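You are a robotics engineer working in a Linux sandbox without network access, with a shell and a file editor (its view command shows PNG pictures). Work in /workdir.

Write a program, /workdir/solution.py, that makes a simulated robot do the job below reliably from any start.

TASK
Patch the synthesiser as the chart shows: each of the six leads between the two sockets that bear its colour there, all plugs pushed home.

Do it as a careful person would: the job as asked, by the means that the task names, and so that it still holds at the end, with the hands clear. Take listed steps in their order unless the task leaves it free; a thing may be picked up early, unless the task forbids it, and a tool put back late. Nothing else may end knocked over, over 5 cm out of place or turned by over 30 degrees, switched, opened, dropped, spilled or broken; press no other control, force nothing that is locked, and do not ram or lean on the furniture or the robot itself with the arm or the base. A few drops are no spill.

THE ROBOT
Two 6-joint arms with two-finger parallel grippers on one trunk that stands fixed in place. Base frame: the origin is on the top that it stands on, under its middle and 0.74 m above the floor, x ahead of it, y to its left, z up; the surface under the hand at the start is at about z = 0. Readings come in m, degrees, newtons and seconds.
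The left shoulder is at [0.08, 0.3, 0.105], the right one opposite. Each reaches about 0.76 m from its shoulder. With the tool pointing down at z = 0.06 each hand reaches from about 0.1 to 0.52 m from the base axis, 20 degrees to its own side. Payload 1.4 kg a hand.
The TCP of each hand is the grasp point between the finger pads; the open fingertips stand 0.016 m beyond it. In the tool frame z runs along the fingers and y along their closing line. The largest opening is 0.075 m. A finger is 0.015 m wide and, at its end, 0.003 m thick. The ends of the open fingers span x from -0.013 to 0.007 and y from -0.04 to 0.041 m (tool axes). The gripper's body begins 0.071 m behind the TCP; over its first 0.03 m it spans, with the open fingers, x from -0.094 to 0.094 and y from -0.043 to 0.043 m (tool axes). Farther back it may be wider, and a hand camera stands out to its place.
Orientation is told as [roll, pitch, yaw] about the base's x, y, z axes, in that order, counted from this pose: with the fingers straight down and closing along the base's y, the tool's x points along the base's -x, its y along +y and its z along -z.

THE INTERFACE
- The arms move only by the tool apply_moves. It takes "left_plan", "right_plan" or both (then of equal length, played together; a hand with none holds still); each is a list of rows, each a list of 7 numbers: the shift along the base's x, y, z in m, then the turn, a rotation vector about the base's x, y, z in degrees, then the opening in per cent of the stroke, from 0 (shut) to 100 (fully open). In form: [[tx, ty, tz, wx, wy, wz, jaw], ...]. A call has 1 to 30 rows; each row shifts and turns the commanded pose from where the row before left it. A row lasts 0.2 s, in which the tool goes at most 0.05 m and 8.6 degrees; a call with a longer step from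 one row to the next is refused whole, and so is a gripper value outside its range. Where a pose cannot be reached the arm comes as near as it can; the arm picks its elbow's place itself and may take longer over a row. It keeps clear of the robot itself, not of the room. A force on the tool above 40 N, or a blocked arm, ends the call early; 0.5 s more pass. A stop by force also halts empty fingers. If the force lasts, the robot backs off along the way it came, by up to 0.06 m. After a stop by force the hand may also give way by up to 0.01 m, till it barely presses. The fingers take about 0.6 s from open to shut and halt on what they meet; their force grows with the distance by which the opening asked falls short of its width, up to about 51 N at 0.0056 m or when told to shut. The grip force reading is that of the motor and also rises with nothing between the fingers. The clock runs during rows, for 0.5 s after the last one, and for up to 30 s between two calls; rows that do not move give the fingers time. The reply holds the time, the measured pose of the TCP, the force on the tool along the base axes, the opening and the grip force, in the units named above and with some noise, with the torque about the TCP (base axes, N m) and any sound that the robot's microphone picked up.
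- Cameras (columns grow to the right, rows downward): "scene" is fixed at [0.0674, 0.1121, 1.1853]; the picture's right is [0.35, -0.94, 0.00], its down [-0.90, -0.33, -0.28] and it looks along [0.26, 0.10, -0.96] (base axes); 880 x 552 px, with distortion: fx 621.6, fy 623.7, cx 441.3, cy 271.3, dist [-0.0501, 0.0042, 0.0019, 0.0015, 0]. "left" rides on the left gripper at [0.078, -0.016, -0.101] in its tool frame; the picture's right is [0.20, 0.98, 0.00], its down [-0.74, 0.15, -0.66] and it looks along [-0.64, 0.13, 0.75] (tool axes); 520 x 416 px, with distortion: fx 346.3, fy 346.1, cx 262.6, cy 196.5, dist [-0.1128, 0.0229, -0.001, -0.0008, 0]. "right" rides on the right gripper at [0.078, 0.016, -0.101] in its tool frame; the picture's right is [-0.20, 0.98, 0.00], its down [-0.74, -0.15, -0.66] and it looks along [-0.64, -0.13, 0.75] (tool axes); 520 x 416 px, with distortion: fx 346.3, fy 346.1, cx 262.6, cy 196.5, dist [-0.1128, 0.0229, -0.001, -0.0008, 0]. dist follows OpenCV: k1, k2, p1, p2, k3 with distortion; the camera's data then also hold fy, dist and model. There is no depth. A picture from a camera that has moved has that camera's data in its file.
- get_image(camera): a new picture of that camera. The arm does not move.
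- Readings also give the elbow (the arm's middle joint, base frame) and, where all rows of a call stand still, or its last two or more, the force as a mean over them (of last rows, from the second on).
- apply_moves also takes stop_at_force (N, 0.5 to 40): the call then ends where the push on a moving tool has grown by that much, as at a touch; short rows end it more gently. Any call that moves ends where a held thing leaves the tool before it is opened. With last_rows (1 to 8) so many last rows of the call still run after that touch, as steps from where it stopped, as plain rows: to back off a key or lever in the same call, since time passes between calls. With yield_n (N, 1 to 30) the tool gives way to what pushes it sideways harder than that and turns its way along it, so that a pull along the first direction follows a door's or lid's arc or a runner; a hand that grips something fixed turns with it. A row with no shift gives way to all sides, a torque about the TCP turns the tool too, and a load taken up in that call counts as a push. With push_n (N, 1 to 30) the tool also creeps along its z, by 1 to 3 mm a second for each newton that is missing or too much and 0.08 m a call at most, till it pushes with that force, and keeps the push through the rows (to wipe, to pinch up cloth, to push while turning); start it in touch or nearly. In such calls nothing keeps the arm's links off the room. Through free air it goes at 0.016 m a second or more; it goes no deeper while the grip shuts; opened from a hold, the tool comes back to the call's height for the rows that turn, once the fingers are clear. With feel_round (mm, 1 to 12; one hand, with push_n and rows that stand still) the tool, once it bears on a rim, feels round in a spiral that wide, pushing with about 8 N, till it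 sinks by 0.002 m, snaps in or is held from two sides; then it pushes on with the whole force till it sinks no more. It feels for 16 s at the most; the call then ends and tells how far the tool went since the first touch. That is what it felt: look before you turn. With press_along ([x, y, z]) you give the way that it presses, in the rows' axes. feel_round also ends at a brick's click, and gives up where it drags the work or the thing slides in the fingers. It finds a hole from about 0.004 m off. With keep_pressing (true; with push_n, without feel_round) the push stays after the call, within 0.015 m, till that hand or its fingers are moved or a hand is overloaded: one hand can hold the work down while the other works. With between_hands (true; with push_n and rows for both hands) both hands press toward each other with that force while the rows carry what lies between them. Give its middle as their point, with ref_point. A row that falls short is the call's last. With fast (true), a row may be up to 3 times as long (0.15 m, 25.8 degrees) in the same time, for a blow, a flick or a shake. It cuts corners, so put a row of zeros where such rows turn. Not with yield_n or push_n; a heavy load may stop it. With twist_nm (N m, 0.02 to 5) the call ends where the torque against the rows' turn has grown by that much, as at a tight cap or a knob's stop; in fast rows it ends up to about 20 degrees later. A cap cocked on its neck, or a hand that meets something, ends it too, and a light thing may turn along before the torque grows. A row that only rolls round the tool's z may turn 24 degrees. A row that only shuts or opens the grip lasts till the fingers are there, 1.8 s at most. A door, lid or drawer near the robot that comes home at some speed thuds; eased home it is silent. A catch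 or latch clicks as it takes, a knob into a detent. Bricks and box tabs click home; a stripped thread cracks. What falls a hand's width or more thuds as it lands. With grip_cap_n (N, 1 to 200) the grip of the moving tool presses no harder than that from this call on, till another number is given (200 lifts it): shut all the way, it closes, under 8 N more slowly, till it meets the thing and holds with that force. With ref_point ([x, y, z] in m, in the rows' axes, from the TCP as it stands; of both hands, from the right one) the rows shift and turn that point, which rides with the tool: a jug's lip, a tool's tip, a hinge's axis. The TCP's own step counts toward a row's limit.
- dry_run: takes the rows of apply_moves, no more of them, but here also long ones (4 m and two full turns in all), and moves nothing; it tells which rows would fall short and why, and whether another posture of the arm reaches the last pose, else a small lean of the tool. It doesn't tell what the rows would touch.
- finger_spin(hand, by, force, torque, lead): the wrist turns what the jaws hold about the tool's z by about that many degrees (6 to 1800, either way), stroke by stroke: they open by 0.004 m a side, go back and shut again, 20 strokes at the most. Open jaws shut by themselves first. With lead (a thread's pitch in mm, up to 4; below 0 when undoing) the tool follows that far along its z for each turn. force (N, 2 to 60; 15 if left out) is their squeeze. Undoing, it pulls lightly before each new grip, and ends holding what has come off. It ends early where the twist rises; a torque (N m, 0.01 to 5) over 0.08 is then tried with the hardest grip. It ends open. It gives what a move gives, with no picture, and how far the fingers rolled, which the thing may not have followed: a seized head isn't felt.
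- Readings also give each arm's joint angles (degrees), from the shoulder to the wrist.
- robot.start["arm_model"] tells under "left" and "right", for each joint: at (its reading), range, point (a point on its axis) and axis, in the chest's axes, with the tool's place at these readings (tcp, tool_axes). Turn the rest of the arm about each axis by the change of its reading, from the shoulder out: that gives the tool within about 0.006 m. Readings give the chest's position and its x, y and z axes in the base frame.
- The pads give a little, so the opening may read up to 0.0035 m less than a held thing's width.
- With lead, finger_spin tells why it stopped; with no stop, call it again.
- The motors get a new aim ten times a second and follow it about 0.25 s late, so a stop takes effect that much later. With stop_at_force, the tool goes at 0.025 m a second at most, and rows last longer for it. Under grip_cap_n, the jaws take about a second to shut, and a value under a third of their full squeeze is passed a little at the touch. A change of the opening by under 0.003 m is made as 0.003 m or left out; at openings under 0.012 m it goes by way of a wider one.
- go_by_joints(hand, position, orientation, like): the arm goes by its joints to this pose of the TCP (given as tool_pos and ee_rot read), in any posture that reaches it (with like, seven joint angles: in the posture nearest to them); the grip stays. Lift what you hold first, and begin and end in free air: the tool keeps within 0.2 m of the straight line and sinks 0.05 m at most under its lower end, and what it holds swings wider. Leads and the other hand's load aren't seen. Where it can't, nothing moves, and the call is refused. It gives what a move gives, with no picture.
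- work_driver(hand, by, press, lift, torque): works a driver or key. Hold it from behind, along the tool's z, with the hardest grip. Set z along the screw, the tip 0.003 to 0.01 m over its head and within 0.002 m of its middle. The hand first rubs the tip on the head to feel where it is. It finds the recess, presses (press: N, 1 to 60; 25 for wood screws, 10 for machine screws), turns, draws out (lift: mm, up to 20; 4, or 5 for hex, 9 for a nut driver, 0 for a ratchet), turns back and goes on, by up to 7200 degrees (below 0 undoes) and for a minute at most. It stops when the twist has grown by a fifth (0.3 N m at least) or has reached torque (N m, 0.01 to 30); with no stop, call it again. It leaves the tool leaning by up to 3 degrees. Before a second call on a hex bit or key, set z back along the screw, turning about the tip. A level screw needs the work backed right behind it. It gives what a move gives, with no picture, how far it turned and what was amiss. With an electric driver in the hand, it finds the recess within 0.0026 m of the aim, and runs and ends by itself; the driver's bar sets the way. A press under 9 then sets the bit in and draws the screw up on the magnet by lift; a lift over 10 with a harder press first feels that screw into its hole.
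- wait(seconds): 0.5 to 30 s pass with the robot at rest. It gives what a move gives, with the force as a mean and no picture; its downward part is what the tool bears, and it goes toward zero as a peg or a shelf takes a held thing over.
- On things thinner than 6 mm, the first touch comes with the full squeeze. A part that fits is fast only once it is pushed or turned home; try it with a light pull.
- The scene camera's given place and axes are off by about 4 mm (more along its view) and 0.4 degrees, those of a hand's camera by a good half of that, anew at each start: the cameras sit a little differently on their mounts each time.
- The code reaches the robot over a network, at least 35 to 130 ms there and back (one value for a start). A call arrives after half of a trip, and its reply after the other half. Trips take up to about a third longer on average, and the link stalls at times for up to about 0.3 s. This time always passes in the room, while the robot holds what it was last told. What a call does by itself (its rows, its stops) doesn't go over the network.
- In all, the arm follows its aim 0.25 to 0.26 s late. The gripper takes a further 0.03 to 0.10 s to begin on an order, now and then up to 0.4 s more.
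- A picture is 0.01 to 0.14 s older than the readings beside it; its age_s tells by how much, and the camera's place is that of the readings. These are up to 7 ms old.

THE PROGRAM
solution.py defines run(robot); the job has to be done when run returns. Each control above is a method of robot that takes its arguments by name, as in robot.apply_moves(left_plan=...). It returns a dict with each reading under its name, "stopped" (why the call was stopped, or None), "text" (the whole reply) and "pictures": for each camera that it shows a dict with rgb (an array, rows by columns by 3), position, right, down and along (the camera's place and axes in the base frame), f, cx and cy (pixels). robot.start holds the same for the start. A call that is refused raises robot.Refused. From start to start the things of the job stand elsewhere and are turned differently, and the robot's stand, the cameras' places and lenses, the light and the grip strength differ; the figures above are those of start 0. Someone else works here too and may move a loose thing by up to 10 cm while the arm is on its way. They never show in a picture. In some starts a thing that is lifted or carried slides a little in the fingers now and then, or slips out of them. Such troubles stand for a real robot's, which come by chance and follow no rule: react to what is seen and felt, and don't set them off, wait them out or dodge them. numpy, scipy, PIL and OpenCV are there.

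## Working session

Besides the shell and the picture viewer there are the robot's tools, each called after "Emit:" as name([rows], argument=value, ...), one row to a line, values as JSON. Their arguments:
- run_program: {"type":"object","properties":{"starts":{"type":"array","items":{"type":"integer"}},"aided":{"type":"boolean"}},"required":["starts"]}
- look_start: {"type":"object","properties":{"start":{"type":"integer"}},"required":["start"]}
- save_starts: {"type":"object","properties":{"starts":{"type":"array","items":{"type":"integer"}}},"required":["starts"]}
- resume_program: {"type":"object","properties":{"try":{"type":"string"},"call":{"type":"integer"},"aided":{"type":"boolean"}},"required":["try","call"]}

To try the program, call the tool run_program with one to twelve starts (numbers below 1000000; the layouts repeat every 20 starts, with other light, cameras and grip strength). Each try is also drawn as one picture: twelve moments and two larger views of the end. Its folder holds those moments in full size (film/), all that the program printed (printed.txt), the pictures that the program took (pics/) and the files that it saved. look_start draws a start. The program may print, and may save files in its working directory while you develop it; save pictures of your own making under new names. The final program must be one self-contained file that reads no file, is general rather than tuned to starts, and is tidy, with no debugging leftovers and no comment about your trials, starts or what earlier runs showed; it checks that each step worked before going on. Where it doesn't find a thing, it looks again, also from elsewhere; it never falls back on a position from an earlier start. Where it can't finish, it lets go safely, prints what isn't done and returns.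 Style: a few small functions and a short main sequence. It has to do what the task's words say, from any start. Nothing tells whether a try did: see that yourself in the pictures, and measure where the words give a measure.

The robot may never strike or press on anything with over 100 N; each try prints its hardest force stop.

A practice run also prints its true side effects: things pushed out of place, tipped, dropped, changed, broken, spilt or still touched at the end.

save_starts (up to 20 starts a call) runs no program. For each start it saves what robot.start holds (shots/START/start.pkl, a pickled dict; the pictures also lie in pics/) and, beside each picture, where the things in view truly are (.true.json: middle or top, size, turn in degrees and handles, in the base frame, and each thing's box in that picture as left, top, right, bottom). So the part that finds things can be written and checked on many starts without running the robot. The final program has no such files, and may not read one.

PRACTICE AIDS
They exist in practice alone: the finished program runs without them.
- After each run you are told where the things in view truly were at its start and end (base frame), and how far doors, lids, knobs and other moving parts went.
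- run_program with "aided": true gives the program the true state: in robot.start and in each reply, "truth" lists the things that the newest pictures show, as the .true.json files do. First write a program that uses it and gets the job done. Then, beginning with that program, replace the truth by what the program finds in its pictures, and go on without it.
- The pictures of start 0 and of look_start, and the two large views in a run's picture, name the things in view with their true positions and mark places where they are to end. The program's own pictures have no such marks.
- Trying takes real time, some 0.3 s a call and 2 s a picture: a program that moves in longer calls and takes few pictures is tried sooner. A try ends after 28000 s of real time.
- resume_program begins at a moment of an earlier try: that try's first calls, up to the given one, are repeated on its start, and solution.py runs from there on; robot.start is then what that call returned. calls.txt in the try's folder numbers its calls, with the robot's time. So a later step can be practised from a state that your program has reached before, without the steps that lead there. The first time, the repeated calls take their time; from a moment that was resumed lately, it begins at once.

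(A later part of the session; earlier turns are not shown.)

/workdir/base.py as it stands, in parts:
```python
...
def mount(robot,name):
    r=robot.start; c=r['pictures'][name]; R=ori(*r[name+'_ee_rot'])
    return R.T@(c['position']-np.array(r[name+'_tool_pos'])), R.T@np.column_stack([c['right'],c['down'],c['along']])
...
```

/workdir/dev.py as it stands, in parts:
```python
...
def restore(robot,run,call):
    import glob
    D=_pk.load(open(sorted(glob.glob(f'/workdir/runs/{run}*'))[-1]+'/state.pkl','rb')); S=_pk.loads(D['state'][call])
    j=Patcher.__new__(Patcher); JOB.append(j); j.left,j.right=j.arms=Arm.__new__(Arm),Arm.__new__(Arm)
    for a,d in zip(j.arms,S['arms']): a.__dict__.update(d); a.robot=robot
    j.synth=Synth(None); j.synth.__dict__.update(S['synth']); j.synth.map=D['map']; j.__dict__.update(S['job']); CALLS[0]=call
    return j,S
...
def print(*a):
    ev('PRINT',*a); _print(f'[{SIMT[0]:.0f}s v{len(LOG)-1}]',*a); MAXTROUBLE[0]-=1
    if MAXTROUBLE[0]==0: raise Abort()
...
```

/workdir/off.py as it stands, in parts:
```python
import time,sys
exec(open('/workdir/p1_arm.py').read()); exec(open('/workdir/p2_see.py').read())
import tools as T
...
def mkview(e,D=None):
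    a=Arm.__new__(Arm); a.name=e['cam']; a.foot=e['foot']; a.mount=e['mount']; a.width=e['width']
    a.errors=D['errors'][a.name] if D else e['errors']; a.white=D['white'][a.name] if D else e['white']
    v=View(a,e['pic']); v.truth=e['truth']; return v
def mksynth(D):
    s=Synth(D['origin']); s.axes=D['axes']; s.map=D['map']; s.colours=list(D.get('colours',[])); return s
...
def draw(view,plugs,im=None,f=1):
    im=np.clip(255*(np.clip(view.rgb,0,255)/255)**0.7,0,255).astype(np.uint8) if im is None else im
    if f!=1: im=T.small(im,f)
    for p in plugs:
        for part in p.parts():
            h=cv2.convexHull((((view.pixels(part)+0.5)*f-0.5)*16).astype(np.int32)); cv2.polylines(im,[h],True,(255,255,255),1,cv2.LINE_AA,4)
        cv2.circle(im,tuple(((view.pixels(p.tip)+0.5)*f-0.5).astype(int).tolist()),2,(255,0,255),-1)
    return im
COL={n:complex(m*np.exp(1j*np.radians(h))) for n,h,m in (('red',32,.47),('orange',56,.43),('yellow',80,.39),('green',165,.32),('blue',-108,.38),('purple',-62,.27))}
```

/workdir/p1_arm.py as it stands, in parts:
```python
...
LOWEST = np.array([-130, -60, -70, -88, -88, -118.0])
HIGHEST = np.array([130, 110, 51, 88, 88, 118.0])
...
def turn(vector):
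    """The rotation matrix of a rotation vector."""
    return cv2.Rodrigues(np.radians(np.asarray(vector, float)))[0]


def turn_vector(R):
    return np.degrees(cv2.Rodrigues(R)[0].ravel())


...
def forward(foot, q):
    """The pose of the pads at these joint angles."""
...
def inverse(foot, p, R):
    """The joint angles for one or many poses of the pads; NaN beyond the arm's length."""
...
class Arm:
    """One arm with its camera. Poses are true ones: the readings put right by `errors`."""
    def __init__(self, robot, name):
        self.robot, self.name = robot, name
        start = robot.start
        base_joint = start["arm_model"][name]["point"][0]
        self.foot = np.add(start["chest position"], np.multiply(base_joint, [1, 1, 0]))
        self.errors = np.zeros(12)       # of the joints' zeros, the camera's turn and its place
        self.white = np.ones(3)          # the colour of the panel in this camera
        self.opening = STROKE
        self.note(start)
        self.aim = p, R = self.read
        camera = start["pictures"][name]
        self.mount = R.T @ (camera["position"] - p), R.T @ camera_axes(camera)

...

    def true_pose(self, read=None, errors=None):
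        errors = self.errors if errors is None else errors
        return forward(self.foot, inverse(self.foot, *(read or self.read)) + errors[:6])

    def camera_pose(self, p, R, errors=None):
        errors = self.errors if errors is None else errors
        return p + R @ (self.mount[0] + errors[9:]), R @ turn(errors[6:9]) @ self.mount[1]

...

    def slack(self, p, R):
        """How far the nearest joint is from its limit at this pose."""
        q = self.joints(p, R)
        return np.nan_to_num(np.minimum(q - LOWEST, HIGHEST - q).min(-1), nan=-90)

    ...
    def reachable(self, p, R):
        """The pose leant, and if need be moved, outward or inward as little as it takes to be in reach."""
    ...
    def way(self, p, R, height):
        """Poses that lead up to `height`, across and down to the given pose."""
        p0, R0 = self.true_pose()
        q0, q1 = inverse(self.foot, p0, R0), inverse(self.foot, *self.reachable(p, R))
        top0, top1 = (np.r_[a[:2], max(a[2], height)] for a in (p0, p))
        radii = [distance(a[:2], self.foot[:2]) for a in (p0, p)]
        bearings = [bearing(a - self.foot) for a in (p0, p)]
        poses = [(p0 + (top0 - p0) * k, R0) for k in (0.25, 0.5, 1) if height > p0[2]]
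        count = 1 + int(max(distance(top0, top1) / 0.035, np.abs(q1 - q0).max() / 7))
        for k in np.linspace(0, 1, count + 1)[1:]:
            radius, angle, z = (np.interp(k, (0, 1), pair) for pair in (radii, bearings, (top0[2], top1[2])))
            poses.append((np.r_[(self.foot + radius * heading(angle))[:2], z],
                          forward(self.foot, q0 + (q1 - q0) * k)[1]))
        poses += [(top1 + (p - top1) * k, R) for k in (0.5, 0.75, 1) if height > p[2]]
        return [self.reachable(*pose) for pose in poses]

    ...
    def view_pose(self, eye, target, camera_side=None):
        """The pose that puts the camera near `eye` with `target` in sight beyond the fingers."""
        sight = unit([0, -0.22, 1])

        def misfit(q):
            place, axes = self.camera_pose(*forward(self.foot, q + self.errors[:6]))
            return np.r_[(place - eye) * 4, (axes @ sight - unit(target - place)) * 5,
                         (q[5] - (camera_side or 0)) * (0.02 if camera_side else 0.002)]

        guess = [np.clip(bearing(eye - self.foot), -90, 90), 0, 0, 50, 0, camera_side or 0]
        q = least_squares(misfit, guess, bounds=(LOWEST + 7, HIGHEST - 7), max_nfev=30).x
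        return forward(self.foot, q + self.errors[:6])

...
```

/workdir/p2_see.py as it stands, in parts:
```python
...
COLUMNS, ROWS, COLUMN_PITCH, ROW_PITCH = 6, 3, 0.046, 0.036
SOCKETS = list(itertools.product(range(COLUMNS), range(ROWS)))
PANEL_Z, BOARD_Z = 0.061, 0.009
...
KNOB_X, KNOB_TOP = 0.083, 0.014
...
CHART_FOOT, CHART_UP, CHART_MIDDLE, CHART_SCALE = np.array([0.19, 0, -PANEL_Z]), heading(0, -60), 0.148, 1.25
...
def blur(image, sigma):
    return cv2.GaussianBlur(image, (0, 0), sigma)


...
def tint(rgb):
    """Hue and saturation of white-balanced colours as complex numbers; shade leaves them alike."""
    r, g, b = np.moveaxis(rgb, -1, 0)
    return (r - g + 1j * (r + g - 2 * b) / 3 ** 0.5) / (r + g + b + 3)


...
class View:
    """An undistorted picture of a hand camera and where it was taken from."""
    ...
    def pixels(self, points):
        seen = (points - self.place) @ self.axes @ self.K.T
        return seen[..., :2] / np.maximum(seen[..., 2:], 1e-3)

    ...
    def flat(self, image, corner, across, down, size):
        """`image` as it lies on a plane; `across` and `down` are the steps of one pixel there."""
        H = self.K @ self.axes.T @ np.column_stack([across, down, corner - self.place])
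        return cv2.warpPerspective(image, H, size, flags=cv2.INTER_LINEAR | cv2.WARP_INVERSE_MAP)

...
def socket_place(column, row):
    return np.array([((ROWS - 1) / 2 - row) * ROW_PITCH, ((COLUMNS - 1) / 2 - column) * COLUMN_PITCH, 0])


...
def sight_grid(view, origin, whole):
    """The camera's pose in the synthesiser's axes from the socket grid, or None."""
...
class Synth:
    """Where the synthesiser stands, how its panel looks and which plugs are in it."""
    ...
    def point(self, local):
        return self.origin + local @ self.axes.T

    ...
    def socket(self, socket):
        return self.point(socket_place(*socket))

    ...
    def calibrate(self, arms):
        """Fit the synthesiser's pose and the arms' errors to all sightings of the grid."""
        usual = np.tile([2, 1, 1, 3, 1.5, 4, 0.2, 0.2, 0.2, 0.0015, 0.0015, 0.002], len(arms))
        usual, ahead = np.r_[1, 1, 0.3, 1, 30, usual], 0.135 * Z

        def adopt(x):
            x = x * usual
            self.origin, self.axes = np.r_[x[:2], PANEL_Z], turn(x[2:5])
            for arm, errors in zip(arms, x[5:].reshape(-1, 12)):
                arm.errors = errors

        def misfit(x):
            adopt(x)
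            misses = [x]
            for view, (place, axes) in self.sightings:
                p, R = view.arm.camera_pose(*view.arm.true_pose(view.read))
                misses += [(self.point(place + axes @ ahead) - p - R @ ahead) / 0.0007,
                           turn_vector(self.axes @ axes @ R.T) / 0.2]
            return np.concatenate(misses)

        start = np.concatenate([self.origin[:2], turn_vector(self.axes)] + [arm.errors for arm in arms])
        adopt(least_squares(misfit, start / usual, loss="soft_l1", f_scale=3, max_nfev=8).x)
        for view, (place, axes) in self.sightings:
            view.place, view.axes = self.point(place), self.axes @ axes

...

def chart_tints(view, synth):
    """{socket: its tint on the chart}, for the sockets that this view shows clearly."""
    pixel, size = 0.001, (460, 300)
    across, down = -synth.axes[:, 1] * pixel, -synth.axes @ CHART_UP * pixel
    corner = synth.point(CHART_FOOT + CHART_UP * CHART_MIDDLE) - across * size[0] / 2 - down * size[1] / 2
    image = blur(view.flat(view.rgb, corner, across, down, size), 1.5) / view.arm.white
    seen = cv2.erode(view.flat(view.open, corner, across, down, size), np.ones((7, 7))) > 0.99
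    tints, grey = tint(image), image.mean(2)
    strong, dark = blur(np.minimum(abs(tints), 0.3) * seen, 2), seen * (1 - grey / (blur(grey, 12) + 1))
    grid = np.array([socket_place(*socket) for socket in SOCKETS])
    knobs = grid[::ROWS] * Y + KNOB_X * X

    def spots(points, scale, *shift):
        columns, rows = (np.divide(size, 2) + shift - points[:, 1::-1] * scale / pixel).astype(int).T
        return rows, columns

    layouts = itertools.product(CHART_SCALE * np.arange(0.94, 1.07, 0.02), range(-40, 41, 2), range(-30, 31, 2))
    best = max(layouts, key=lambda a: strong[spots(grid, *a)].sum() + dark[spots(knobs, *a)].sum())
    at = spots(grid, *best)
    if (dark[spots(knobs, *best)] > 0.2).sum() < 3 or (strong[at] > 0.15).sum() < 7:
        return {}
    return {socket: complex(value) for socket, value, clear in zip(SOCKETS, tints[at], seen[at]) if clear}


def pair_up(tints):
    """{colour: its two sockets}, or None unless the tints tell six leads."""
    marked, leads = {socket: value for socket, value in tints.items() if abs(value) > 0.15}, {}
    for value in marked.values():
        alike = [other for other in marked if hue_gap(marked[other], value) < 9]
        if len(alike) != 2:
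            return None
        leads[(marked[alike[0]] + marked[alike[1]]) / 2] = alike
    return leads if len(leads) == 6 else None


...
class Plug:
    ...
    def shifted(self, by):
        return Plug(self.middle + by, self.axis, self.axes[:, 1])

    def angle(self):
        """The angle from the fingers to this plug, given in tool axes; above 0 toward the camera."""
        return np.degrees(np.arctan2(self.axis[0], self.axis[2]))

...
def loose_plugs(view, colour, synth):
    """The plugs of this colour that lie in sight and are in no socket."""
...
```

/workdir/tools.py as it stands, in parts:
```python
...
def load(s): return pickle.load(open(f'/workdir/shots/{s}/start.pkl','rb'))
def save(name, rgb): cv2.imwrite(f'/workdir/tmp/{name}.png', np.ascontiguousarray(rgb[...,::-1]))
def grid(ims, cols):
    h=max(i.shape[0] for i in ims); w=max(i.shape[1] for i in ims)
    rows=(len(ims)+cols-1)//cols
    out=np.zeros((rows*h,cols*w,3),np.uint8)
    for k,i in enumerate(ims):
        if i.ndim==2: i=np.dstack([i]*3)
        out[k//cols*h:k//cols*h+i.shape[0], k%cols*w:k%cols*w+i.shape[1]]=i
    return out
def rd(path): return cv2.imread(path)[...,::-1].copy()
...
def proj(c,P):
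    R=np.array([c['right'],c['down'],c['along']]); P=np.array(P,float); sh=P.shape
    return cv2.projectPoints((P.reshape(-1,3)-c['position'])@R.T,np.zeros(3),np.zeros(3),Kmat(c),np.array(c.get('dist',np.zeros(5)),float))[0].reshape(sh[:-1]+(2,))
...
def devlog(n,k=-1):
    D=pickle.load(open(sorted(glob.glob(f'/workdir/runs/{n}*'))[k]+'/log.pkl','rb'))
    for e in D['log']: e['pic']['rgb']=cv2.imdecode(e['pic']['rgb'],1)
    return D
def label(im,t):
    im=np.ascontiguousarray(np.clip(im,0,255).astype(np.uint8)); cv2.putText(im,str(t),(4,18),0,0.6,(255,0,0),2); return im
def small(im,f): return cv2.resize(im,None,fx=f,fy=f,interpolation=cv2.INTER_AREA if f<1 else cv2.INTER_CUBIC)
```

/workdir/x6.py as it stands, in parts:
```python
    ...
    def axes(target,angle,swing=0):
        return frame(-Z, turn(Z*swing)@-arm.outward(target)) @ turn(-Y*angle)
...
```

View /workdir/tmp/s.png

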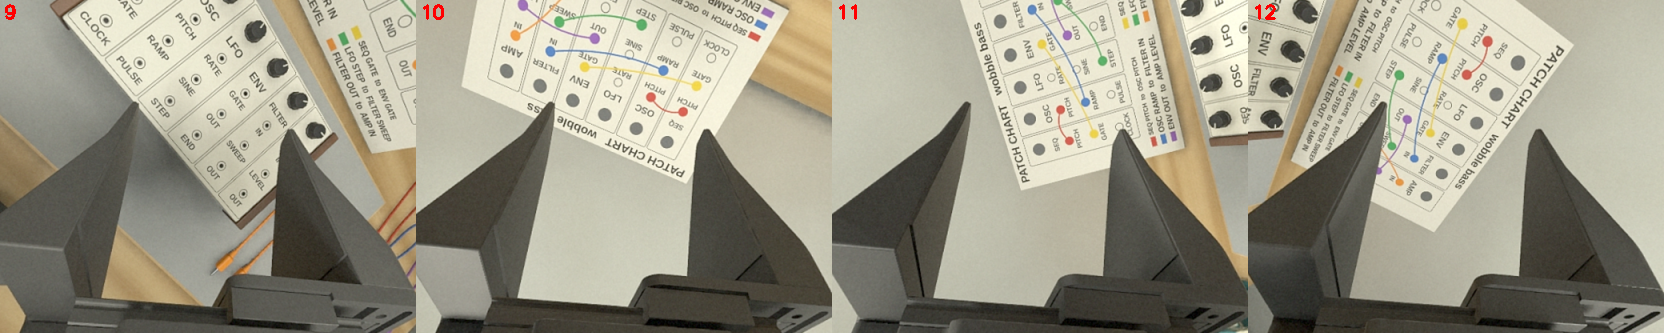

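```bash
cd /workdir && cat > c2.py <<'E'
from off import *
D=T.devlog('030',0); s=mksynth(D); print(s.origin,turn_vector(s.axes),D['errors']['left'])
S=T.load(10)
import json,glob
for t in json.load(open(glob.glob('shots/10/pics/*scene.true.json')[0]))['things'] if 0 else []: print(t)
ims=[]
for i in (0,1,2,3,4,5,6,7):
    e=D['log'][i]; v=mkview(e,D); im=draw(v,[])
    for so in SOCKETS: cv2.circle(im,tuple(v.pixels(s.socket(so)).astype(int).tolist()),4,(255,0,0),1)
    ims.append(T.label(T.small(im,0.8),i))
T.save('s',T.grid(ims,4))
E
python3 c2.py; ls shots/10 shots/10/pics
```

```text
[0.3626 0.239  0.061 ] [-0.0172  0.4778  1.8154] [ 0.0079 -0.0008 -0.3016 -4.3856  1.1648 -7.0794 -0.3379 -0.1148  0.065  -0.0002 -0.0024 -0.0012]
shots/10:
pics
start.pkl

shots/10/pics:
000_left.json
000_left.png
000_left.true.json
000_right.json
000_right.png
000_right.true.json
000_scene.json
000_scene.png
000_scene.true.json
```

View /workdir/tmp/s.png

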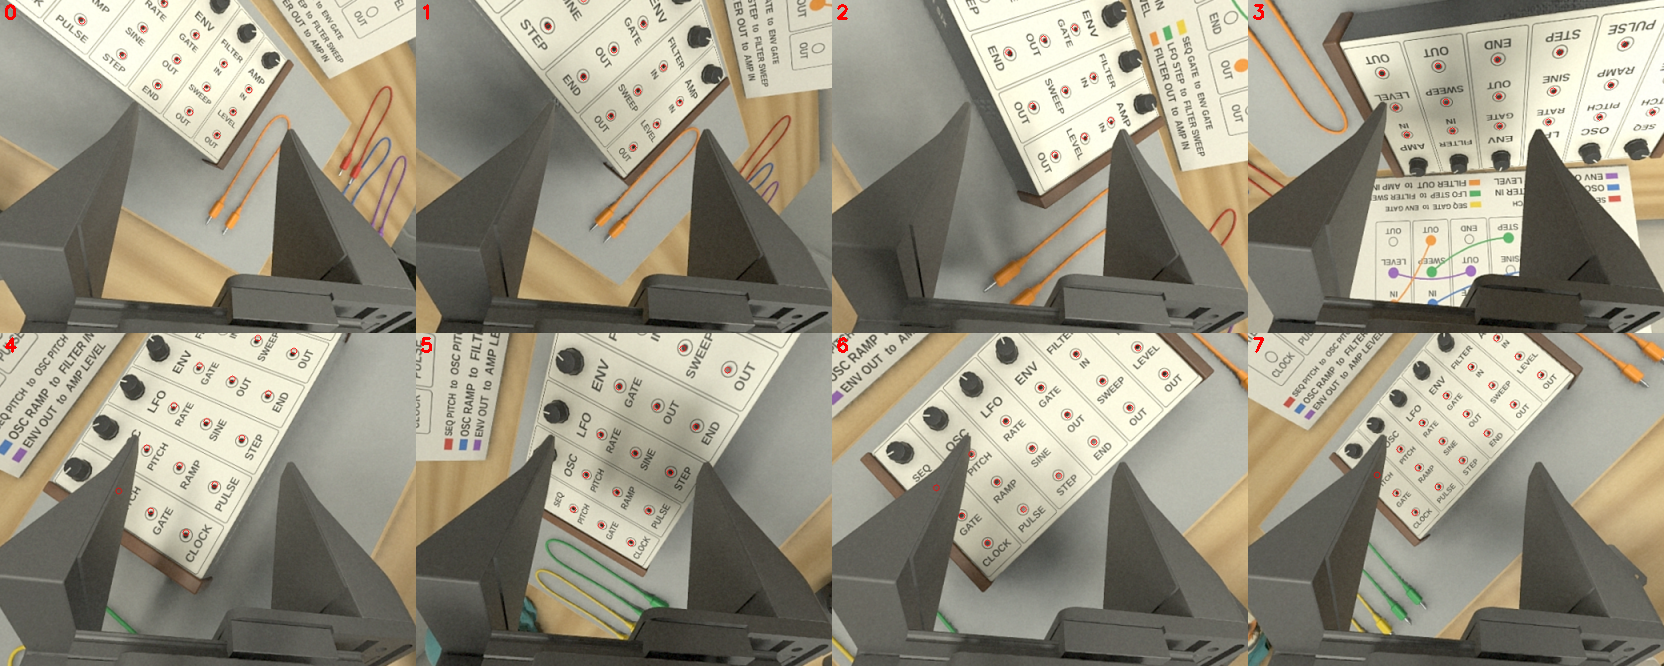

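```bash
cd /workdir && cat > c3.py <<'E'
from off import *
import json
D=T.devlog('030',0); s=mksynth(D); ims=[]
def rect(view,synth):
    pixel, size = 0.001, (560, 360)
    across, down = -synth.axes[:, 1] * pixel, -synth.axes @ CHART_UP * pixel
    corner = synth.point(CHART_FOOT + CHART_UP * CHART_MIDDLE) - across * size[0] / 2 - down * size[1] / 2
    im=view.flat(view.rgb, corner, across, down, size); im=T.label(im,'')
    for so in SOCKETS: cv2.circle(im,tuple((np.divide(size,2)-socket_place(*so)[1::-1]*1250).astype(int).tolist()),3,(255,0,255),1)
    return im
for i in (10,12): ims.append(rect(mkview(D['log'][i],D),s))
for k in (1,2,3):
    D=T.devlog('030',k); i=[i for i,e in enumerate(D['log']) if 'chart' in e['tag']][0]; ims.append(rect(mkview(D['log'][i],D),mksynth(D)))
T.save('s',T.grid(ims,3))
print(open('shots/10/pics/000_scene.true.json').read()[:300])
names=set()
for n in range(20):
    for t in json.load(open(f'shots/{n}/pics/000_scene.true.json')): names.add(t['name'] if isinstance(t,dict) else t)
print(names)
E
python3 c3.py
```

```text
{"time_s": 0.0, "things": [{"name": "red lead", "centre": [0.558, -0.152, 0.003], "corners": [[0.472, -0.145, 0.006], [0.476, -0.18, 0.006], [0.63, -0.156, 0.002], [0.627, -0.132, 0.002]], "top_z": 0.006, "box": [498, 233, 509, 237]}, {"name": "red plug", "centre": [0.449, -0.148, 0.006], "size": [0
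{'things', 'time_s'}
```

View /workdir/tmp/s.png

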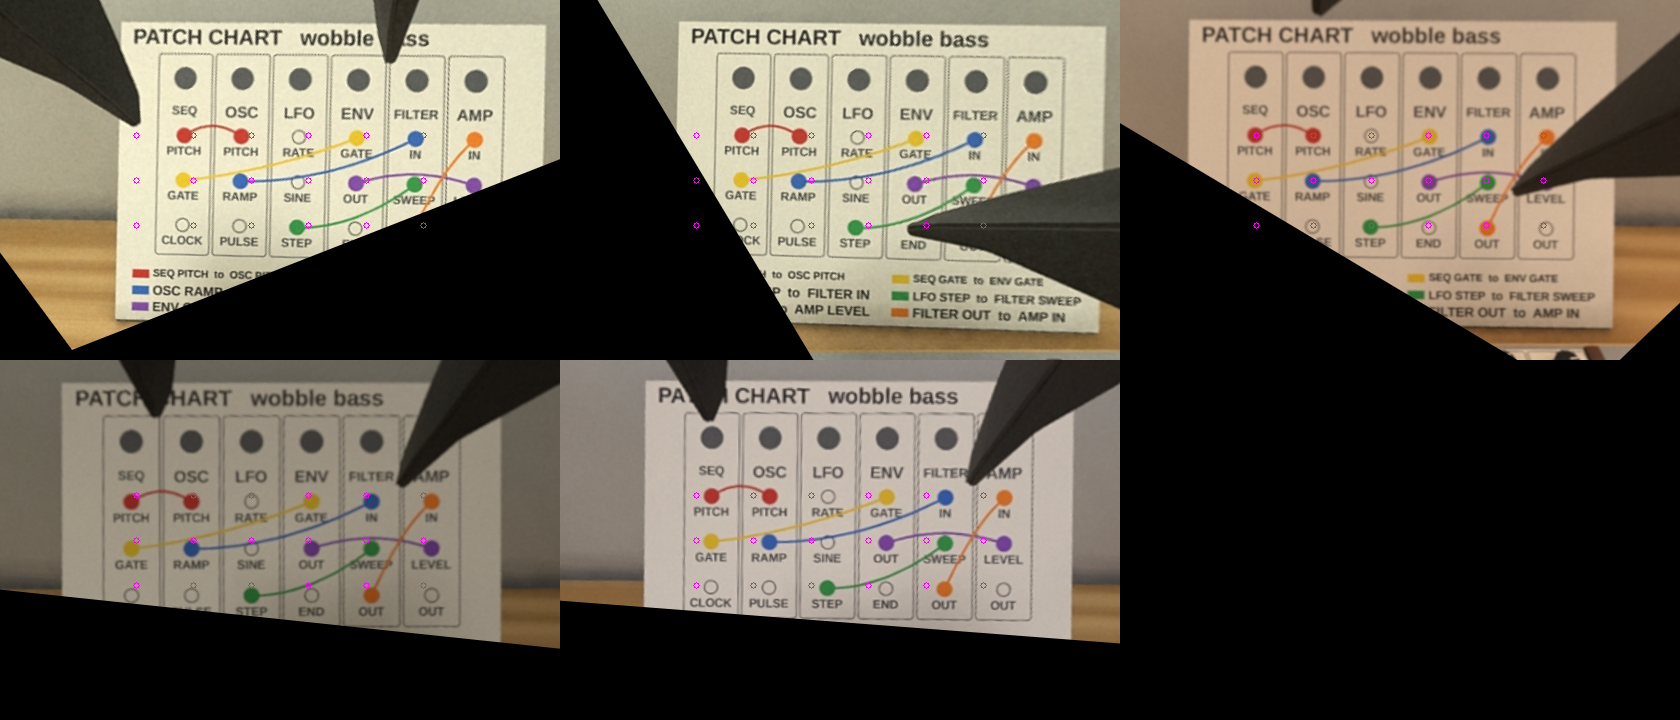

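```bash
cd /workdir && cat > c4.py <<'E'
from off import *
import json
for k,n in enumerate((10,18,3,7)):
    D=T.devlog('030',k); th=[t for c in ('scene','left','right') for t in json.load(open(f'shots/{n}/pics/000_{c}.true.json'))['things']]
    print(n,D['origin'],turn_vector(D['axes']).round(1),{(t['name'],*t['centre'][:2]) for t in th if t['name'] in('yellow plug','orange plug','patch tune knob')})
    for e in D['log'][:14]:
        kn=[t['centre'] for t in e['truth'] if 'knob' in t['name']]
        if kn: print('  ',kn[0],end='')
    print()
print({t['name'] for n in range(20) for c in ('scene','left','right') for t in json.load(open(f'shots/{n}/pics/000_{c}.true.json'))['things']})
T.save('s',T.grid([T.rd('shots/10/pics/000_scene.png'),T.small(T.rd('runs/030_start10/film/11_'+__import__('glob').glob('runs/030_start10/film/11_*')[0].split('11_')[-1]),0.8)],2))
E
python3 c4.py; cat runs/030_start10/printed.txt
```

```text
10 [0.3626 0.239  0.061 ] [-0.   0.5  1.8] {('yellow plug', 0.218, 0.563), ('yellow plug', 0.219, 0.528)}

18 [0.3456 0.1883 0.061 ] [-0.1  0.6  0.4] {('yellow plug', 0.232, 0.517), ('yellow plug', 0.232, 0.482)}

3 [0.3149 0.1364 0.061 ] [-0.1 -0.  -0.3] {('yellow plug', 0.203, 0.433), ('yellow plug', 0.203, 0.467), ('orange plug', 0.203, -0.063)}

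7 [0.343  0.0951 0.061 ] [-0.1  0.4  1. ] {('yellow plug', 0.229, 0.418), ('yellow plug', 0.23, 0.383)}

{'orange plug', 'yellow lead', 'red lead', 'green plug', 'patch tune knob', 'orange lead', 'blue plug', 'purple plug', 'patch decay knob', 'yellow plug', 'green lead', 'red plug', 'purple lead', 'blue lead', 'patch tempo knob', 'patch rate knob'}
Traceback (most recent call last):
  File "solution.py", line 1318, in run
    try: _run(_Robot(robot))
         ~~~~^^^^^^^^^^^^^^^
  File "solution.py", line 1331, in _run
    leads = job.chart()
  File "solution.py", line 983, in chart
    raise Trouble("the chart could not be read")
<run_path>.Trouble: the chart could not be read

plugged 0 views 18 calls 39 real 70
```

View /workdir/tmp/s.png

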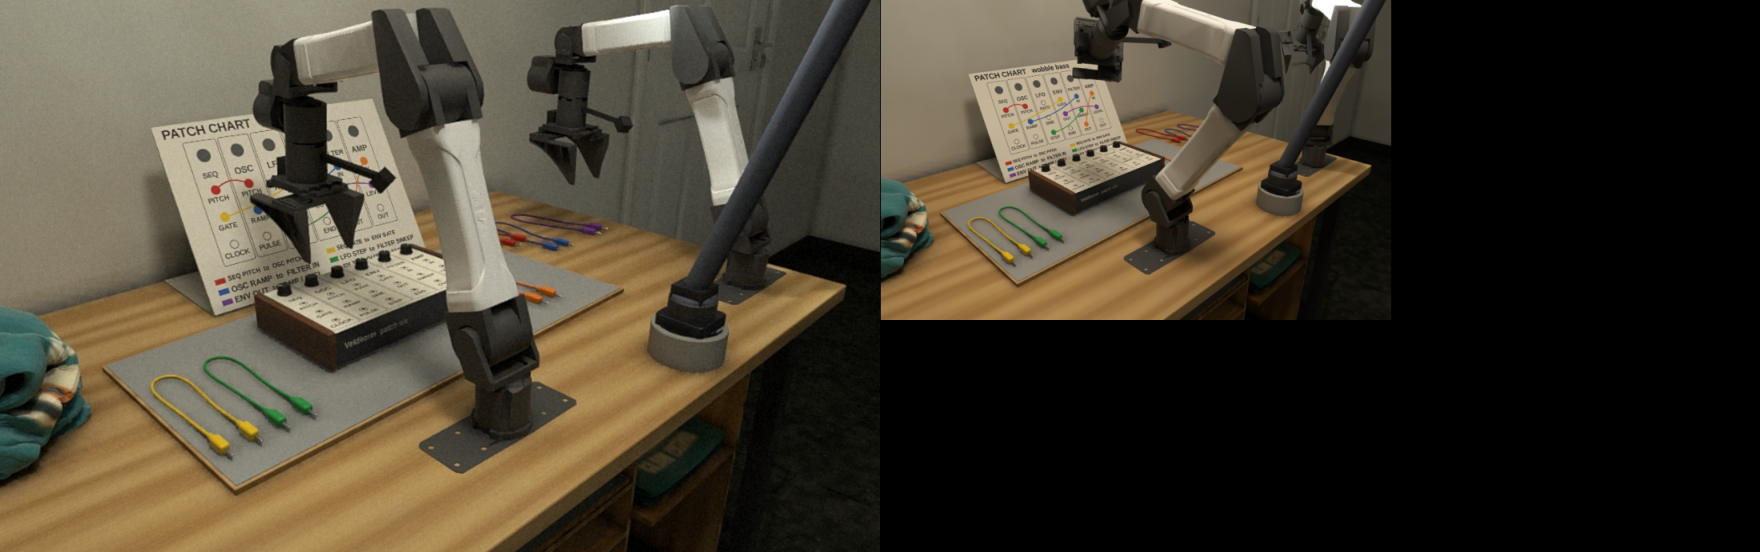

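```bash
cd /workdir && cat > c5.py <<'E'
from off import *
D=T.devlog('030',0); s=mksynth(D); s.colours=list(COL.values())
for i in (0,1,6,7):
    v=mkview(D['log'][i],D)
    for n in ('orange','yellow','green'):
        for p in loose_plugs(v,COL[n],s): print(i,n,p.middle,[t['centre'] for t in v.truth if t['name']==n+' plug'])
E
python3 c5.py
```

```text
0 orange [0.2574 0.0432 0.0279] []
0 orange [0.2584 0.0078 0.0253] []
1 orange [0.2593 0.0091 0.0234] []
1 orange [0.2581 0.0421 0.0235] []
6 orange [0.2656 0.0305 0.0153] []
7 orange [ 0.256  -0.0017  0.0178] []
7 orange [0.2557 0.0337 0.0189] []
7 green [0.2438 0.4558 0.016 ] [[0.22, 0.493, 0.015], [0.221, 0.458, 0.015]]
```

```bash
cd /workdir && cat > c6.py <<'E'
from off import *
def recal(D,verbose=True):
    arms={}
    s=Synth(np.array([0.33,0.19,PANEL_Z]))
    for i,e in enumerate(D['log']):
        if 'survey' not in e['tag']: continue
        if e['cam'] not in arms:
            a=Arm.__new__(Arm); a.name=e['cam']; a.foot=e['foot']; a.mount=e['mount']; a.errors=np.zeros(12); a.white=np.ones(3); arms[a.name]=a
        a=arms[e['cam']]; a.width=e['width']; v=View(a,e['pic']); v.i=i
        g=sight_grid(v,s.origin,not s.sightings)
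        if g:
            if not s.sightings: s.origin=np.r_[(v.place-g[0])[:2],PANEL_Z]
            s.sightings.append((v,g)); s.calibrate(list(arms.values()))
        if verbose: print(i,bool(g),s.origin,a.errors[:6].round(1))
    for v,(pl,ax) in s.sightings:
        p,R=v.arm.camera_pose(*v.arm.true_pose(v.read)); ah=0.135*Z
        if verbose: print(v.i,inverse(v.arm.foot,*v.read).round(),((s.point(pl+ax@ah)-p-R@ah)*1000).round(1),turn_vector(s.axes@ax@R.T).round(2))
    return s,arms
if __name__=='__main__':
    recal(T.devlog('030',0)); recal(T.devlog('031'))
E
python3 c6.py
```

```text
0 False [0.33  0.19  0.061] [0. 0. 0. 0. 0. 0.]
1 False [0.33  0.19  0.061] [0. 0. 0. 0. 0. 0.]
2 False [0.33  0.19  0.061] [0. 0. 0. 0. 0. 0.]
3 True [0.3466 0.2485 0.061 ] [ 0. -0. -0. -0. -0. -0.]
4 True [0.3514 0.236  0.061 ] [ 0.  -0.  -0.1 -0.9  0.  -1.3]
5 True [0.3622 0.2392 0.061 ] [-0.   0.1 -0.7 -3.8  1.2 -6.8]
6 True [0.3622 0.2394 0.061 ] [ 0.   0.1 -0.7 -3.9  1.2 -6.9]
7 True [0.3627 0.2395 0.061 ] [ 0.   0.1 -0.6 -4.1  1.3 -6.8]
8 True [0.3627 0.239  0.061 ] [ 0.  -0.1 -0.4 -4.3  1.2 -7. ]
9 True [0.3626 0.239  0.061 ] [ 0.  -0.  -0.3 -4.4  1.2 -7.1]
3 [-25.   1.   4.  81.   1.   0.] [-0.1 -0.4 -0.2] [ 0.13 -0.13 -0.07]
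4 [ 45.  -9.  40.  70. -56. -51.] [-0.4 -1.2  0.9] [-0.28 -0.39 -0.32]
5 [ -4. -19.  26.  64.  -6. -99.] [0.4 1.1 0.2] [-0.    0.11  0.19]
6 [  25.  -27.   38.   62.  -39. -101.] [-0.5 -0.1 -0.2] [-0.03  0.22 -0.12]
7 [ 21. -35.  20.  82. -33. -99.] [0.4 0.8 0.5] [0.2  0.02 0.28]
8 [-51.  -7.  22.  82.  39.  64.] [-0.   0.8 -0.4] [-0.02 -0.14  0.16]
9 [-41. -22.  21.  81.  30. 103.] [ 0.2 -1.1  0.3] [-0.05  0.08 -0.2 ]
0 False [0.33  0.19  0.061] [0. 0. 0. 0. 0. 0.]
1 True [0.319  0.1337 0.061 ] [ 0.   0.   0.1  0.3 -0.3 -0.9]
2 True [0.3164 0.1345 0.061 ] [-0.  -0.1 -0.2  1.  -0.7 -1.8]
3 True [0.3152 0.1364 0.061 ] [-0.  -0.3 -0.1  1.1 -0.7 -2.1]
4 True [0.3155 0.1361 0.061 ] [-0.  -0.3 -0.   1.  -0.7 -2.1]
5 True [0.3148 0.1364 0.061 ] [-0.  -0.2  0.1  0.9 -0.7 -2.1]
6 True [0.3149 0.1363 0.061 ] [-0.  -0.3  0.1  0.9 -0.7 -2. ]
7 True [0.3148 0.1363 0.061 ] [-0.  -0.3  0.1  1.  -0.7 -2. ]
9 True [0.3148 0.1364 0.061 ] [-1.2 -0.1  0.2  2.4  1.  -2.2]
10 True [0.3155 0.1376 0.061 ] [-1.2  0.3 -0.   2.2  1.  -2.2]
11 True [0.3167 0.1398 0.061 ] [-1.2  1.  -0.5  2.   1.3 -2.4]
12 True [0.3168 0.1404 0.061 ] [-1.3  1.1 -0.5  1.9  1.5 -2.5]
13 True [0.3152 0.1402 0.061 ] [-1.2  0.9 -0.   1.7  1.7 -2.2]
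1 [-41. -32.  37.  61.  19. 101.] [-0.2  0.3  0.4] [ 0.04  0.13 -0.17]
2 [-77.  -6.  22.  80.  45.  60.] [ 0.5  0.  -0.6] [-0.35  0.07  0.25]
3 [-39.   5.  -0.  81.   6.  -6.] [-0.4 -0.1 -0. ] [ 0.04  0.12 -0.11]
4 [ 13. -18.  40.  61. -49. -51.] [-0.1  0.3 -0.1] [ 0.13  0.13 -0.19]
5 [ -27.   -8.   14.   70.   -4. -100.] [ 0.5 -0.   0.2] [0.04 0.04 0.14]
6 [   2.  -29.   37.   60.  -35. -100.] [-0.6 -0.   0. ] [ 0.19 -0.16 -0.06]
7 [ -10.  -29.   12.   79.  -24. -100.] [ 0.2 -0.1  0.2] [ 0.04  0.12 -0.  ]
9 [ 30.  -4.  15.  47.  43. 101.] [-0.   0.4  0.8] [-0.14 -0.08  0.  ]
10 [40. 14. -2. 55. 33. 50.] [-0.1 -0.3  0.8] [-0.16 -0.08 -0.01]
11 [ 54.  27. -33.  79.   7. -45.] [ 0.6  0.  -0.1] [-0.18  0.03  0.01]
12 [ 66.  31. -37.  81. -12. -51.] [ 0.5 -0.1 -0.4] [-0.07  0.09 -0.02]
13 [  86.   -0.  -16.   80.  -41. -104.] [-1.1 -0.3 -1.4] [ 0.29 -0.11  0.13]
```

```bash
cd /workdir && cat > c7.py <<'E'
from off import *
for n in list(range(20))+[100,101]:
    S=T.load(n)
    class Rb: start=S
    a=Arm(Rb,'left')
    import json
    print(n,S['chest position'],S['arm_model']['left']['point'][0],(inverse(a.foot,*a.read)[:4]).round(1),S['left_joint angles'],np.array(S['chest axes'])[0])
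E
python3 c7.py | cut -c1-200 | sed -n '1,4p;11p;21,22p'; python3 - <<'E'
import sys; sys.path.insert(0,'/workdir')
from off import *
for r,k in (('030',0),('030',1),('030',2),('030',3)):
    D=T.devlog(r,k); e=D['log'][0]; print(e['foot'],D['errors']['left'][:6])
E
```

```text
0 [-0.0, 0.0, 0.1049] [0.06, 0.3, -0.0409] [ -0.4  25.5 -11.4  76.5] [0.4, 25.5, 0.0, 78.6, 76.5, 89.7, 0.4] [1. 0. 0.]
1 [0.0001, 0.0001, 0.1051] [0.06, 0.3, -0.0409] [ -0.4  25.6 -13.9  79.2] [0.4, 25.6, 0.0, 76.1, 79.2, 89.6, 0.4] [1. 0. 0.]
2 [-0.0001, 0.0001, 0.1049] [0.06, 0.3, -0.0409] [ -0.5  25.6 -13.   78.1] [0.4, 25.6, 0.0, 77.0, 78.1, 89.6, 0.4] [1. 0. 0.]
3 [0.0001, 0.0001, 0.1049] [0.06, 0.3, -0.0409] [24.5  8.1  9.  73.3] [-24.5, 8.1, 0.0, 99.0, 73.2, 90.0, -24.3] [1. 0. 0.]
10 [0.0, -0.0001, 0.1051] [0.06, 0.3, -0.0409] [ -0.4  25.9 -17.2  82.6] [0.4, 25.8, 0.0, 72.9, 82.6, 89.7, 0.4] [1. 0. 0.]
100 [-0.0, -0.0001, 0.1049] [0.06, 0.3, -0.0409] [ -0.4  25.5 -11.4  76.5] [0.4, 25.5, 0.0, 78.6, 76.5, 89.7, 0.4] [1. 0. 0.]
101 [-0.0001, -0.0, 0.105] [0.06, 0.3, -0.0409] [ -0.4  25.5 -13.8  79.2] [0.4, 25.5, 0.0, 76.3, 79.2, 89.6, 0.4] [1. 0. 0.]
[0.06   0.2999 0.1051] [ 0.0079 -0.0008 -0.3016 -4.3856  1.1648 -7.0794]
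[0.06   0.3002 0.105 ] [-0.0328  0.2001  0.0794  1.5255 -1.6312  2.1659]
[0.0601 0.3001 0.1049] [-0.0054 -0.2143  0.0511  1.0017 -0.6343 -1.9926]
[0.0601 0.3    0.1049] [-0.0232  0.1038  0.37    1.4975  0.6714  1.1708]
```

```bash
cd /workdir && cat > c8.py <<'E'
from off import *
S=T.load(10); c=S['pictures']['scene']; im=c['rgb'].copy(); f=2; im=T.small(im,f)
D=T.devlog('030',0); s=mksynth(D)
def dot(P,col):
    cv2.circle(im,tuple(((T.proj(c,[P])[0]+.5)*f).astype(int).tolist()),3,col,-1)
dot([0.221,0.458,0.015],(255,0,0)); dot([0.2438,0.4558,0.015],(0,0,255))
for so in SOCKETS: dot(s.socket(so),(0,0,255))
dot(np.array(S['left_tool_pos']),(255,0,0)); dot([0.06,0.3,0],(255,0,0))
T.save('s',im[300:1000,300:1300]); print(S['left_tool_pos'],c['position'])
E
python3 c8.py
```

```text
[0.3971, 0.2962, 0.1255] [-0.3904  0.8132  0.4598]
```

View /workdir/tmp/s.png

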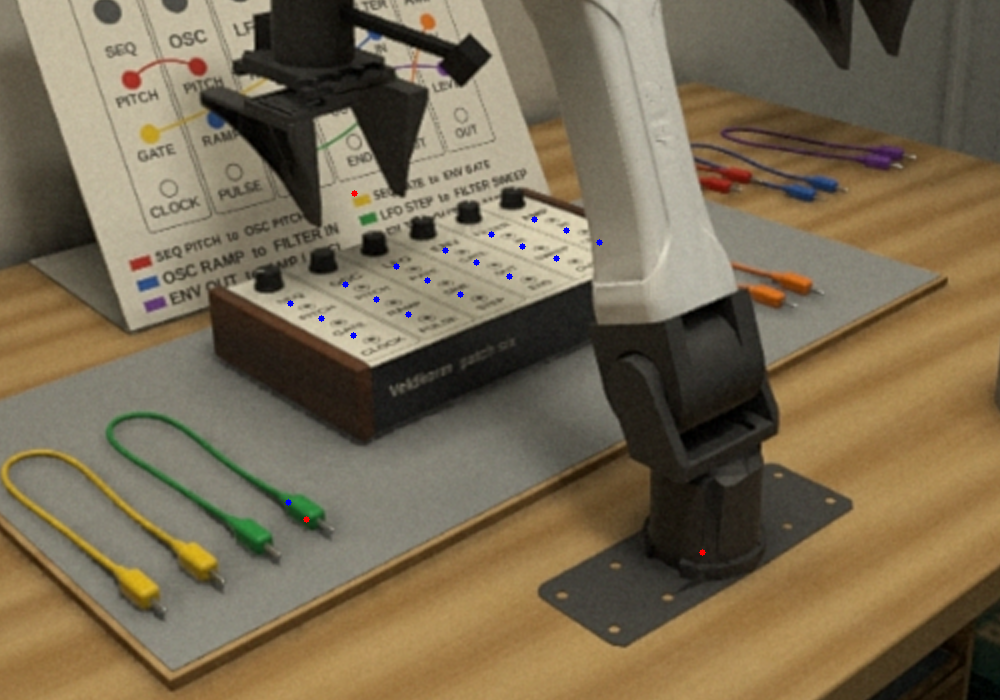

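```bash
cd /workdir
python3 - <<'E'
s=open('p1_arm.py').read()
s=s.replace("""        self.errors = np.zeros(12)       # of the joints' zeros, the camera's turn and its place""","""        self.errors = np.zeros(15)       # of the joints' zeros, the camera's turn and place, and the foot's place""")
s=s.replace("self.aim = p, R = self.read\n","self.first = self.aim = p, R = self.read\n")
a=s.index('    def true_pose('); b=s.index('    def slack(')
s=s[:a]+'''    def pose_at(self, q):
        return forward(self.foot + self.errors[12:], q + self.errors[:6])

    def joints(self, p, R):
        return inverse(self.foot + self.errors[12:], p, R) - self.errors[:6]

    def true_pose(self, read=None):
        return self.pose_at(inverse(self.foot, *(read or self.read)))

    def camera_pose(self, p, R):
        return p + R @ (self.mount[0] + self.errors[9:12]), R @ turn(self.errors[6:9]) @ self.mount[1]

'''+s[b:]
s=s.replace("q0, q1 = inverse(self.foot, p0, R0), inverse(self.foot, *self.reachable(p, R))","q0, q1 = self.joints(p0, R0), self.joints(*self.reachable(p, R))")
s=s.replace("forward(self.foot, q0 + (q1 - q0) * k)[1]","self.pose_at(q0 + (q1 - q0) * k)[1]")
s=s.replace("self.camera_pose(*forward(self.foot, q + self.errors[:6]))","self.camera_pose(*self.pose_at(q))")
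s=s.replace("""        q = least_squares(misfit, guess, bounds=(LOWEST + 7, HIGHEST - 7), max_nfev=30).x
        return forward(self.foot, q + self.errors[:6])""","""        return self.pose_at(least_squares(misfit, guess, bounds=(LOWEST + 7, HIGHEST - 7), max_nfev=30).x)""")
open('p1_arm.py','w').write(s)

s=open('p2_see.py').read()
s=s.replace("np.tile([2, 1, 1, 3, 1.5, 4, 0.2, 0.2, 0.2, 0.0015, 0.0015, 0.002], len(arms))","np.tile([1, 0.7, 0.7, 3, 1.5, 4, 0.2, 0.2, 0.2, 0.0015, 0.0015, 0.002, 0.03, 0.03, 0.01], len(arms))")
s=s.replace("x[5:].reshape(-1, 12)","x[5:].reshape(len(arms), -1)")
s=s.replace("            misses = [x]\n","            misses = [x] + [(arm.true_pose(arm.first)[0] - arm.first[0]) / 0.005 for arm in arms]\n")
a=s.index('def chart_tints'); b=s.index('def pair_up')
s=s[:a]+'''def chart_tints(view, synth):
    """{socket: its tint on the chart}, for the sockets that this view shows clearly."""
    pixel, size = 0.001, (560, 320)
    across, down = -synth.axes[:, 1] * pixel, -synth.axes @ CHART_UP * pixel
    corner = synth.point(CHART_FOOT + CHART_UP * CHART_MIDDLE) - across * size[0] / 2 - down * size[1] / 2
    image = blur(view.flat(view.rgb, corner, across, down, size), 1.5) / view.arm.white
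    seen = cv2.erode(view.flat(view.open, corner, across, down, size), np.ones((7, 7))) > 0.99
    tints, grey = tint(image), image.mean(2)
    strong = blur(np.minimum(abs(tints), 0.3) * seen, 2)
    dark = seen * (1 - blur(grey, 3) / (cv2.morphologyEx(grey, cv2.MORPH_CLOSE, np.ones((31, 31))) + 1))
    grid = np.array([socket_place(*socket) for socket in SOCKETS])
    knobs = grid[::ROWS] * Y + KNOB_X * X
    layouts = np.array(list(itertools.product(np.arange(0.9, 1.11, 0.02), np.arange(-0.06, 0.07, 0.02),
                                              range(-100, 101, 2), range(-30, 31, 2))))

    def spots(points, layouts):
        """Rows and columns of the panel's points on a chart so scaled, turned and shifted."""
        scale, skew, right, lower = layouts.T[..., None]
        at = -(points[:, 1] + 1j * points[:, 0]) * CHART_SCALE / pixel * (scale + 1j * skew) + right + 1j * lower
        return (at.imag + size[1] / 2).astype(int), (at.real + size[0] / 2).astype(int)

    best = layouts[(strong[spots(grid, layouts)].sum(1) + dark[spots(knobs, layouts)].sum(1)).argmax()]
    at, discs = spots(grid, best), dark[spots(knobs, best)] > 0.3
    if not discs[0] or not discs[-1] or discs.sum() < 4 or (strong[at] > 0.15).sum() < 7:
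        return {}
    return {socket: complex(value) for socket, value, clear in zip(SOCKETS, tints[at], seen[at]) if clear}


'''+s[b:]
open('p2_see.py','w').write(s)
s=open('dev.py').read()
s=s.replace("a.__dict__.update(d); a.robot=robot","a.__dict__.update(d); a.robot=robot; a.errors=np.r_[a.errors,0,0,0][:15]")
open('dev.py','w').write(s)
s=open('off.py').read()
s=s.replace("    v=View(a,e['pic'])","    a.errors=np.r_[a.errors,0,0,0][:15]\n    v=View(a,e['pic'])")
open('off.py','w').write(s)
s=open('c6.py').read()
s=s.replace("a.errors=np.zeros(12);","a.errors=np.zeros(15); a.first=forward(a.foot,np.array([0,25.5,-14,79,0,0.]));").replace("a.errors[:6].round(1))","a.errors[:6].round(1),a.errors[12:])").replace("if verbose: print(i,bool","if verbose and (i+1==len(D['log']) or 'survey' not in D['log'][i+1]['tag']): print(i,bool")
open('c6.py','w').write(s)
E
python3 c6.py; cat > c1.py <<'E'
from off import *
for r,k in (('030',0),('030',1),('030',2),('030',3),('031',0),('022',0),('018',0)):
  D=T.devlog(r,k); s=mksynth(D)
  for i,e in enumerate(D['log'][:14]):
    if 'chart' not in e['tag']: continue
    v=mkview(e,D); t0=time.time(); t=chart_tints(v,s)
    print(r,k,i,len(t),' '.join(f"{k[0]}{k[1]}:{np.angle(c,deg=True):.0f}" for k,c in t.items() if abs(c)>0.15),round(time.time()-t0,1))
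E
python3 c1.py
```

```text
9 True [0.3429 0.2406 0.061 ] [ 0.   0.2  0.2 -4.9  1.1 -7.2] [-0.0207  0.0019  0.0057]
3 [-25.   1.   4.  81.   1.   0.] [-0.3 -0.2 -0.1] [ 0.12 -0.03 -0.05]
4 [ 45.  -9.  40.  70. -56. -51.] [ 0.  -0.3  0.3] [-0.14 -0.37 -0.32]
5 [ -4. -19.  26.  64.  -6. -99.] [0.6 0.5 0.3] [-0.06  0.17  0.17]
6 [  25.  -27.   38.   62.  -39. -101.] [-0.2 -0.  -0.4] [ 0.04  0.19 -0.12]
7 [ 21. -35.  20.  82. -33. -99.] [-0.3  0.2  0.1] [0.23 0.03 0.27]
8 [-51.  -7.  22.  82.  39.  64.] [ 0.2  0.4 -0.4] [-0.07 -0.07  0.2 ]
9 [-41. -22.  21.  81.  30. 103.] [ 0.1 -0.5  0.2] [-0.11  0.05 -0.18]
7 True [0.3192 0.1401 0.061 ] [ 0.  -0.3 -0.   1.1 -0.7 -2. ] [ 0.0045  0.0036 -0.0013]
13 True [0.3204 0.1414 0.061 ] [-0.9  0.9 -0.3  1.9  1.7 -2. ] [ 0.0073 -0.0002 -0.001 ]
1 [-41. -32.  37.  61.  19. 101.] [-0.2  0.3  0.3] [ 0.05  0.11 -0.14]
2 [-77.  -6.  22.  80.  45.  60.] [ 0.6 -0.  -0.7] [-0.34  0.12  0.28]
3 [-39.   5.  -0.  81.   6.  -6.] [-0.3 -0.2  0.1] [ 0.07  0.16 -0.08]
4 [ 13. -18.  40.  61. -49. -51.] [-0.1  0.4 -0.2] [ 0.18  0.09 -0.19]
5 [ -27.   -8.   14.   70.   -4. -100.] [ 0.7 -0.1  0.3] [0.02 0.07 0.14]
6 [   2.  -29.   37.   60.  -35. -100.] [-0.6 -0.1 -0. ] [ 0.21 -0.18 -0.05]
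7 [ -10.  -29.   12.   79.  -24. -100.] [ 0.1 -0.3  0.2] [ 0.07  0.11 -0.  ]
9 [ 30.  -4.  15.  47.  43. 101.] [-0.   0.3  0.8] [-0.13 -0.1  -0.02]
10 [40. 14. -2. 55. 33. 50.] [-0.1 -0.3  0.9] [-0.18 -0.07 -0.04]
11 [ 54.  27. -33.  79.   7. -45.] [ 0.5  0.  -0.1] [-0.16  0.01 -0.01]
12 [ 66.  31. -37.  81. -12. -51.] [ 0.5 -0.1 -0.5] [-0.09  0.09 -0.03]
13 [  86.   -0.  -16.   80.  -41. -104.] [-1.  -0.  -1.4] [ 0.19 -0.1   0.11]
030 0 10 16 00:32 01:80 10:31 11:-108 22:165 30:80 31:-63 40:-108 41:165 50:57 51:-64 2.0
030 0 11 0  0.3
030 0 12 13 00:32 01:81 10:32 11:-108 22:165 30:80 31:-63 40:-109 41:166 50:56 0.4
030 0 13 0  0.3
030 1 7 16 00:32 01:80 10:31 11:-108 22:165 30:80 31:-63 40:-108 41:165 42:56 50:56 0.6
030 1 8 15 10:32 11:-107 22:164 30:80 31:-63 40:-108 41:164 42:56 50:56 51:-62 0.4
030 2 8 0  0.4
030 3 7 0  0.3
031 0 8 0  1.5
018 0 7 16 00:32 01:80 10:32 11:-108 22:165 30:80 31:-63 40:-108 41:165 42:56 51:-63 2.2
018 0 8 16 00:32 10:32 11:-108 22:165 30:80 31:-63 40:-108 41:164 42:56 50:56 51:-62 0.4
```

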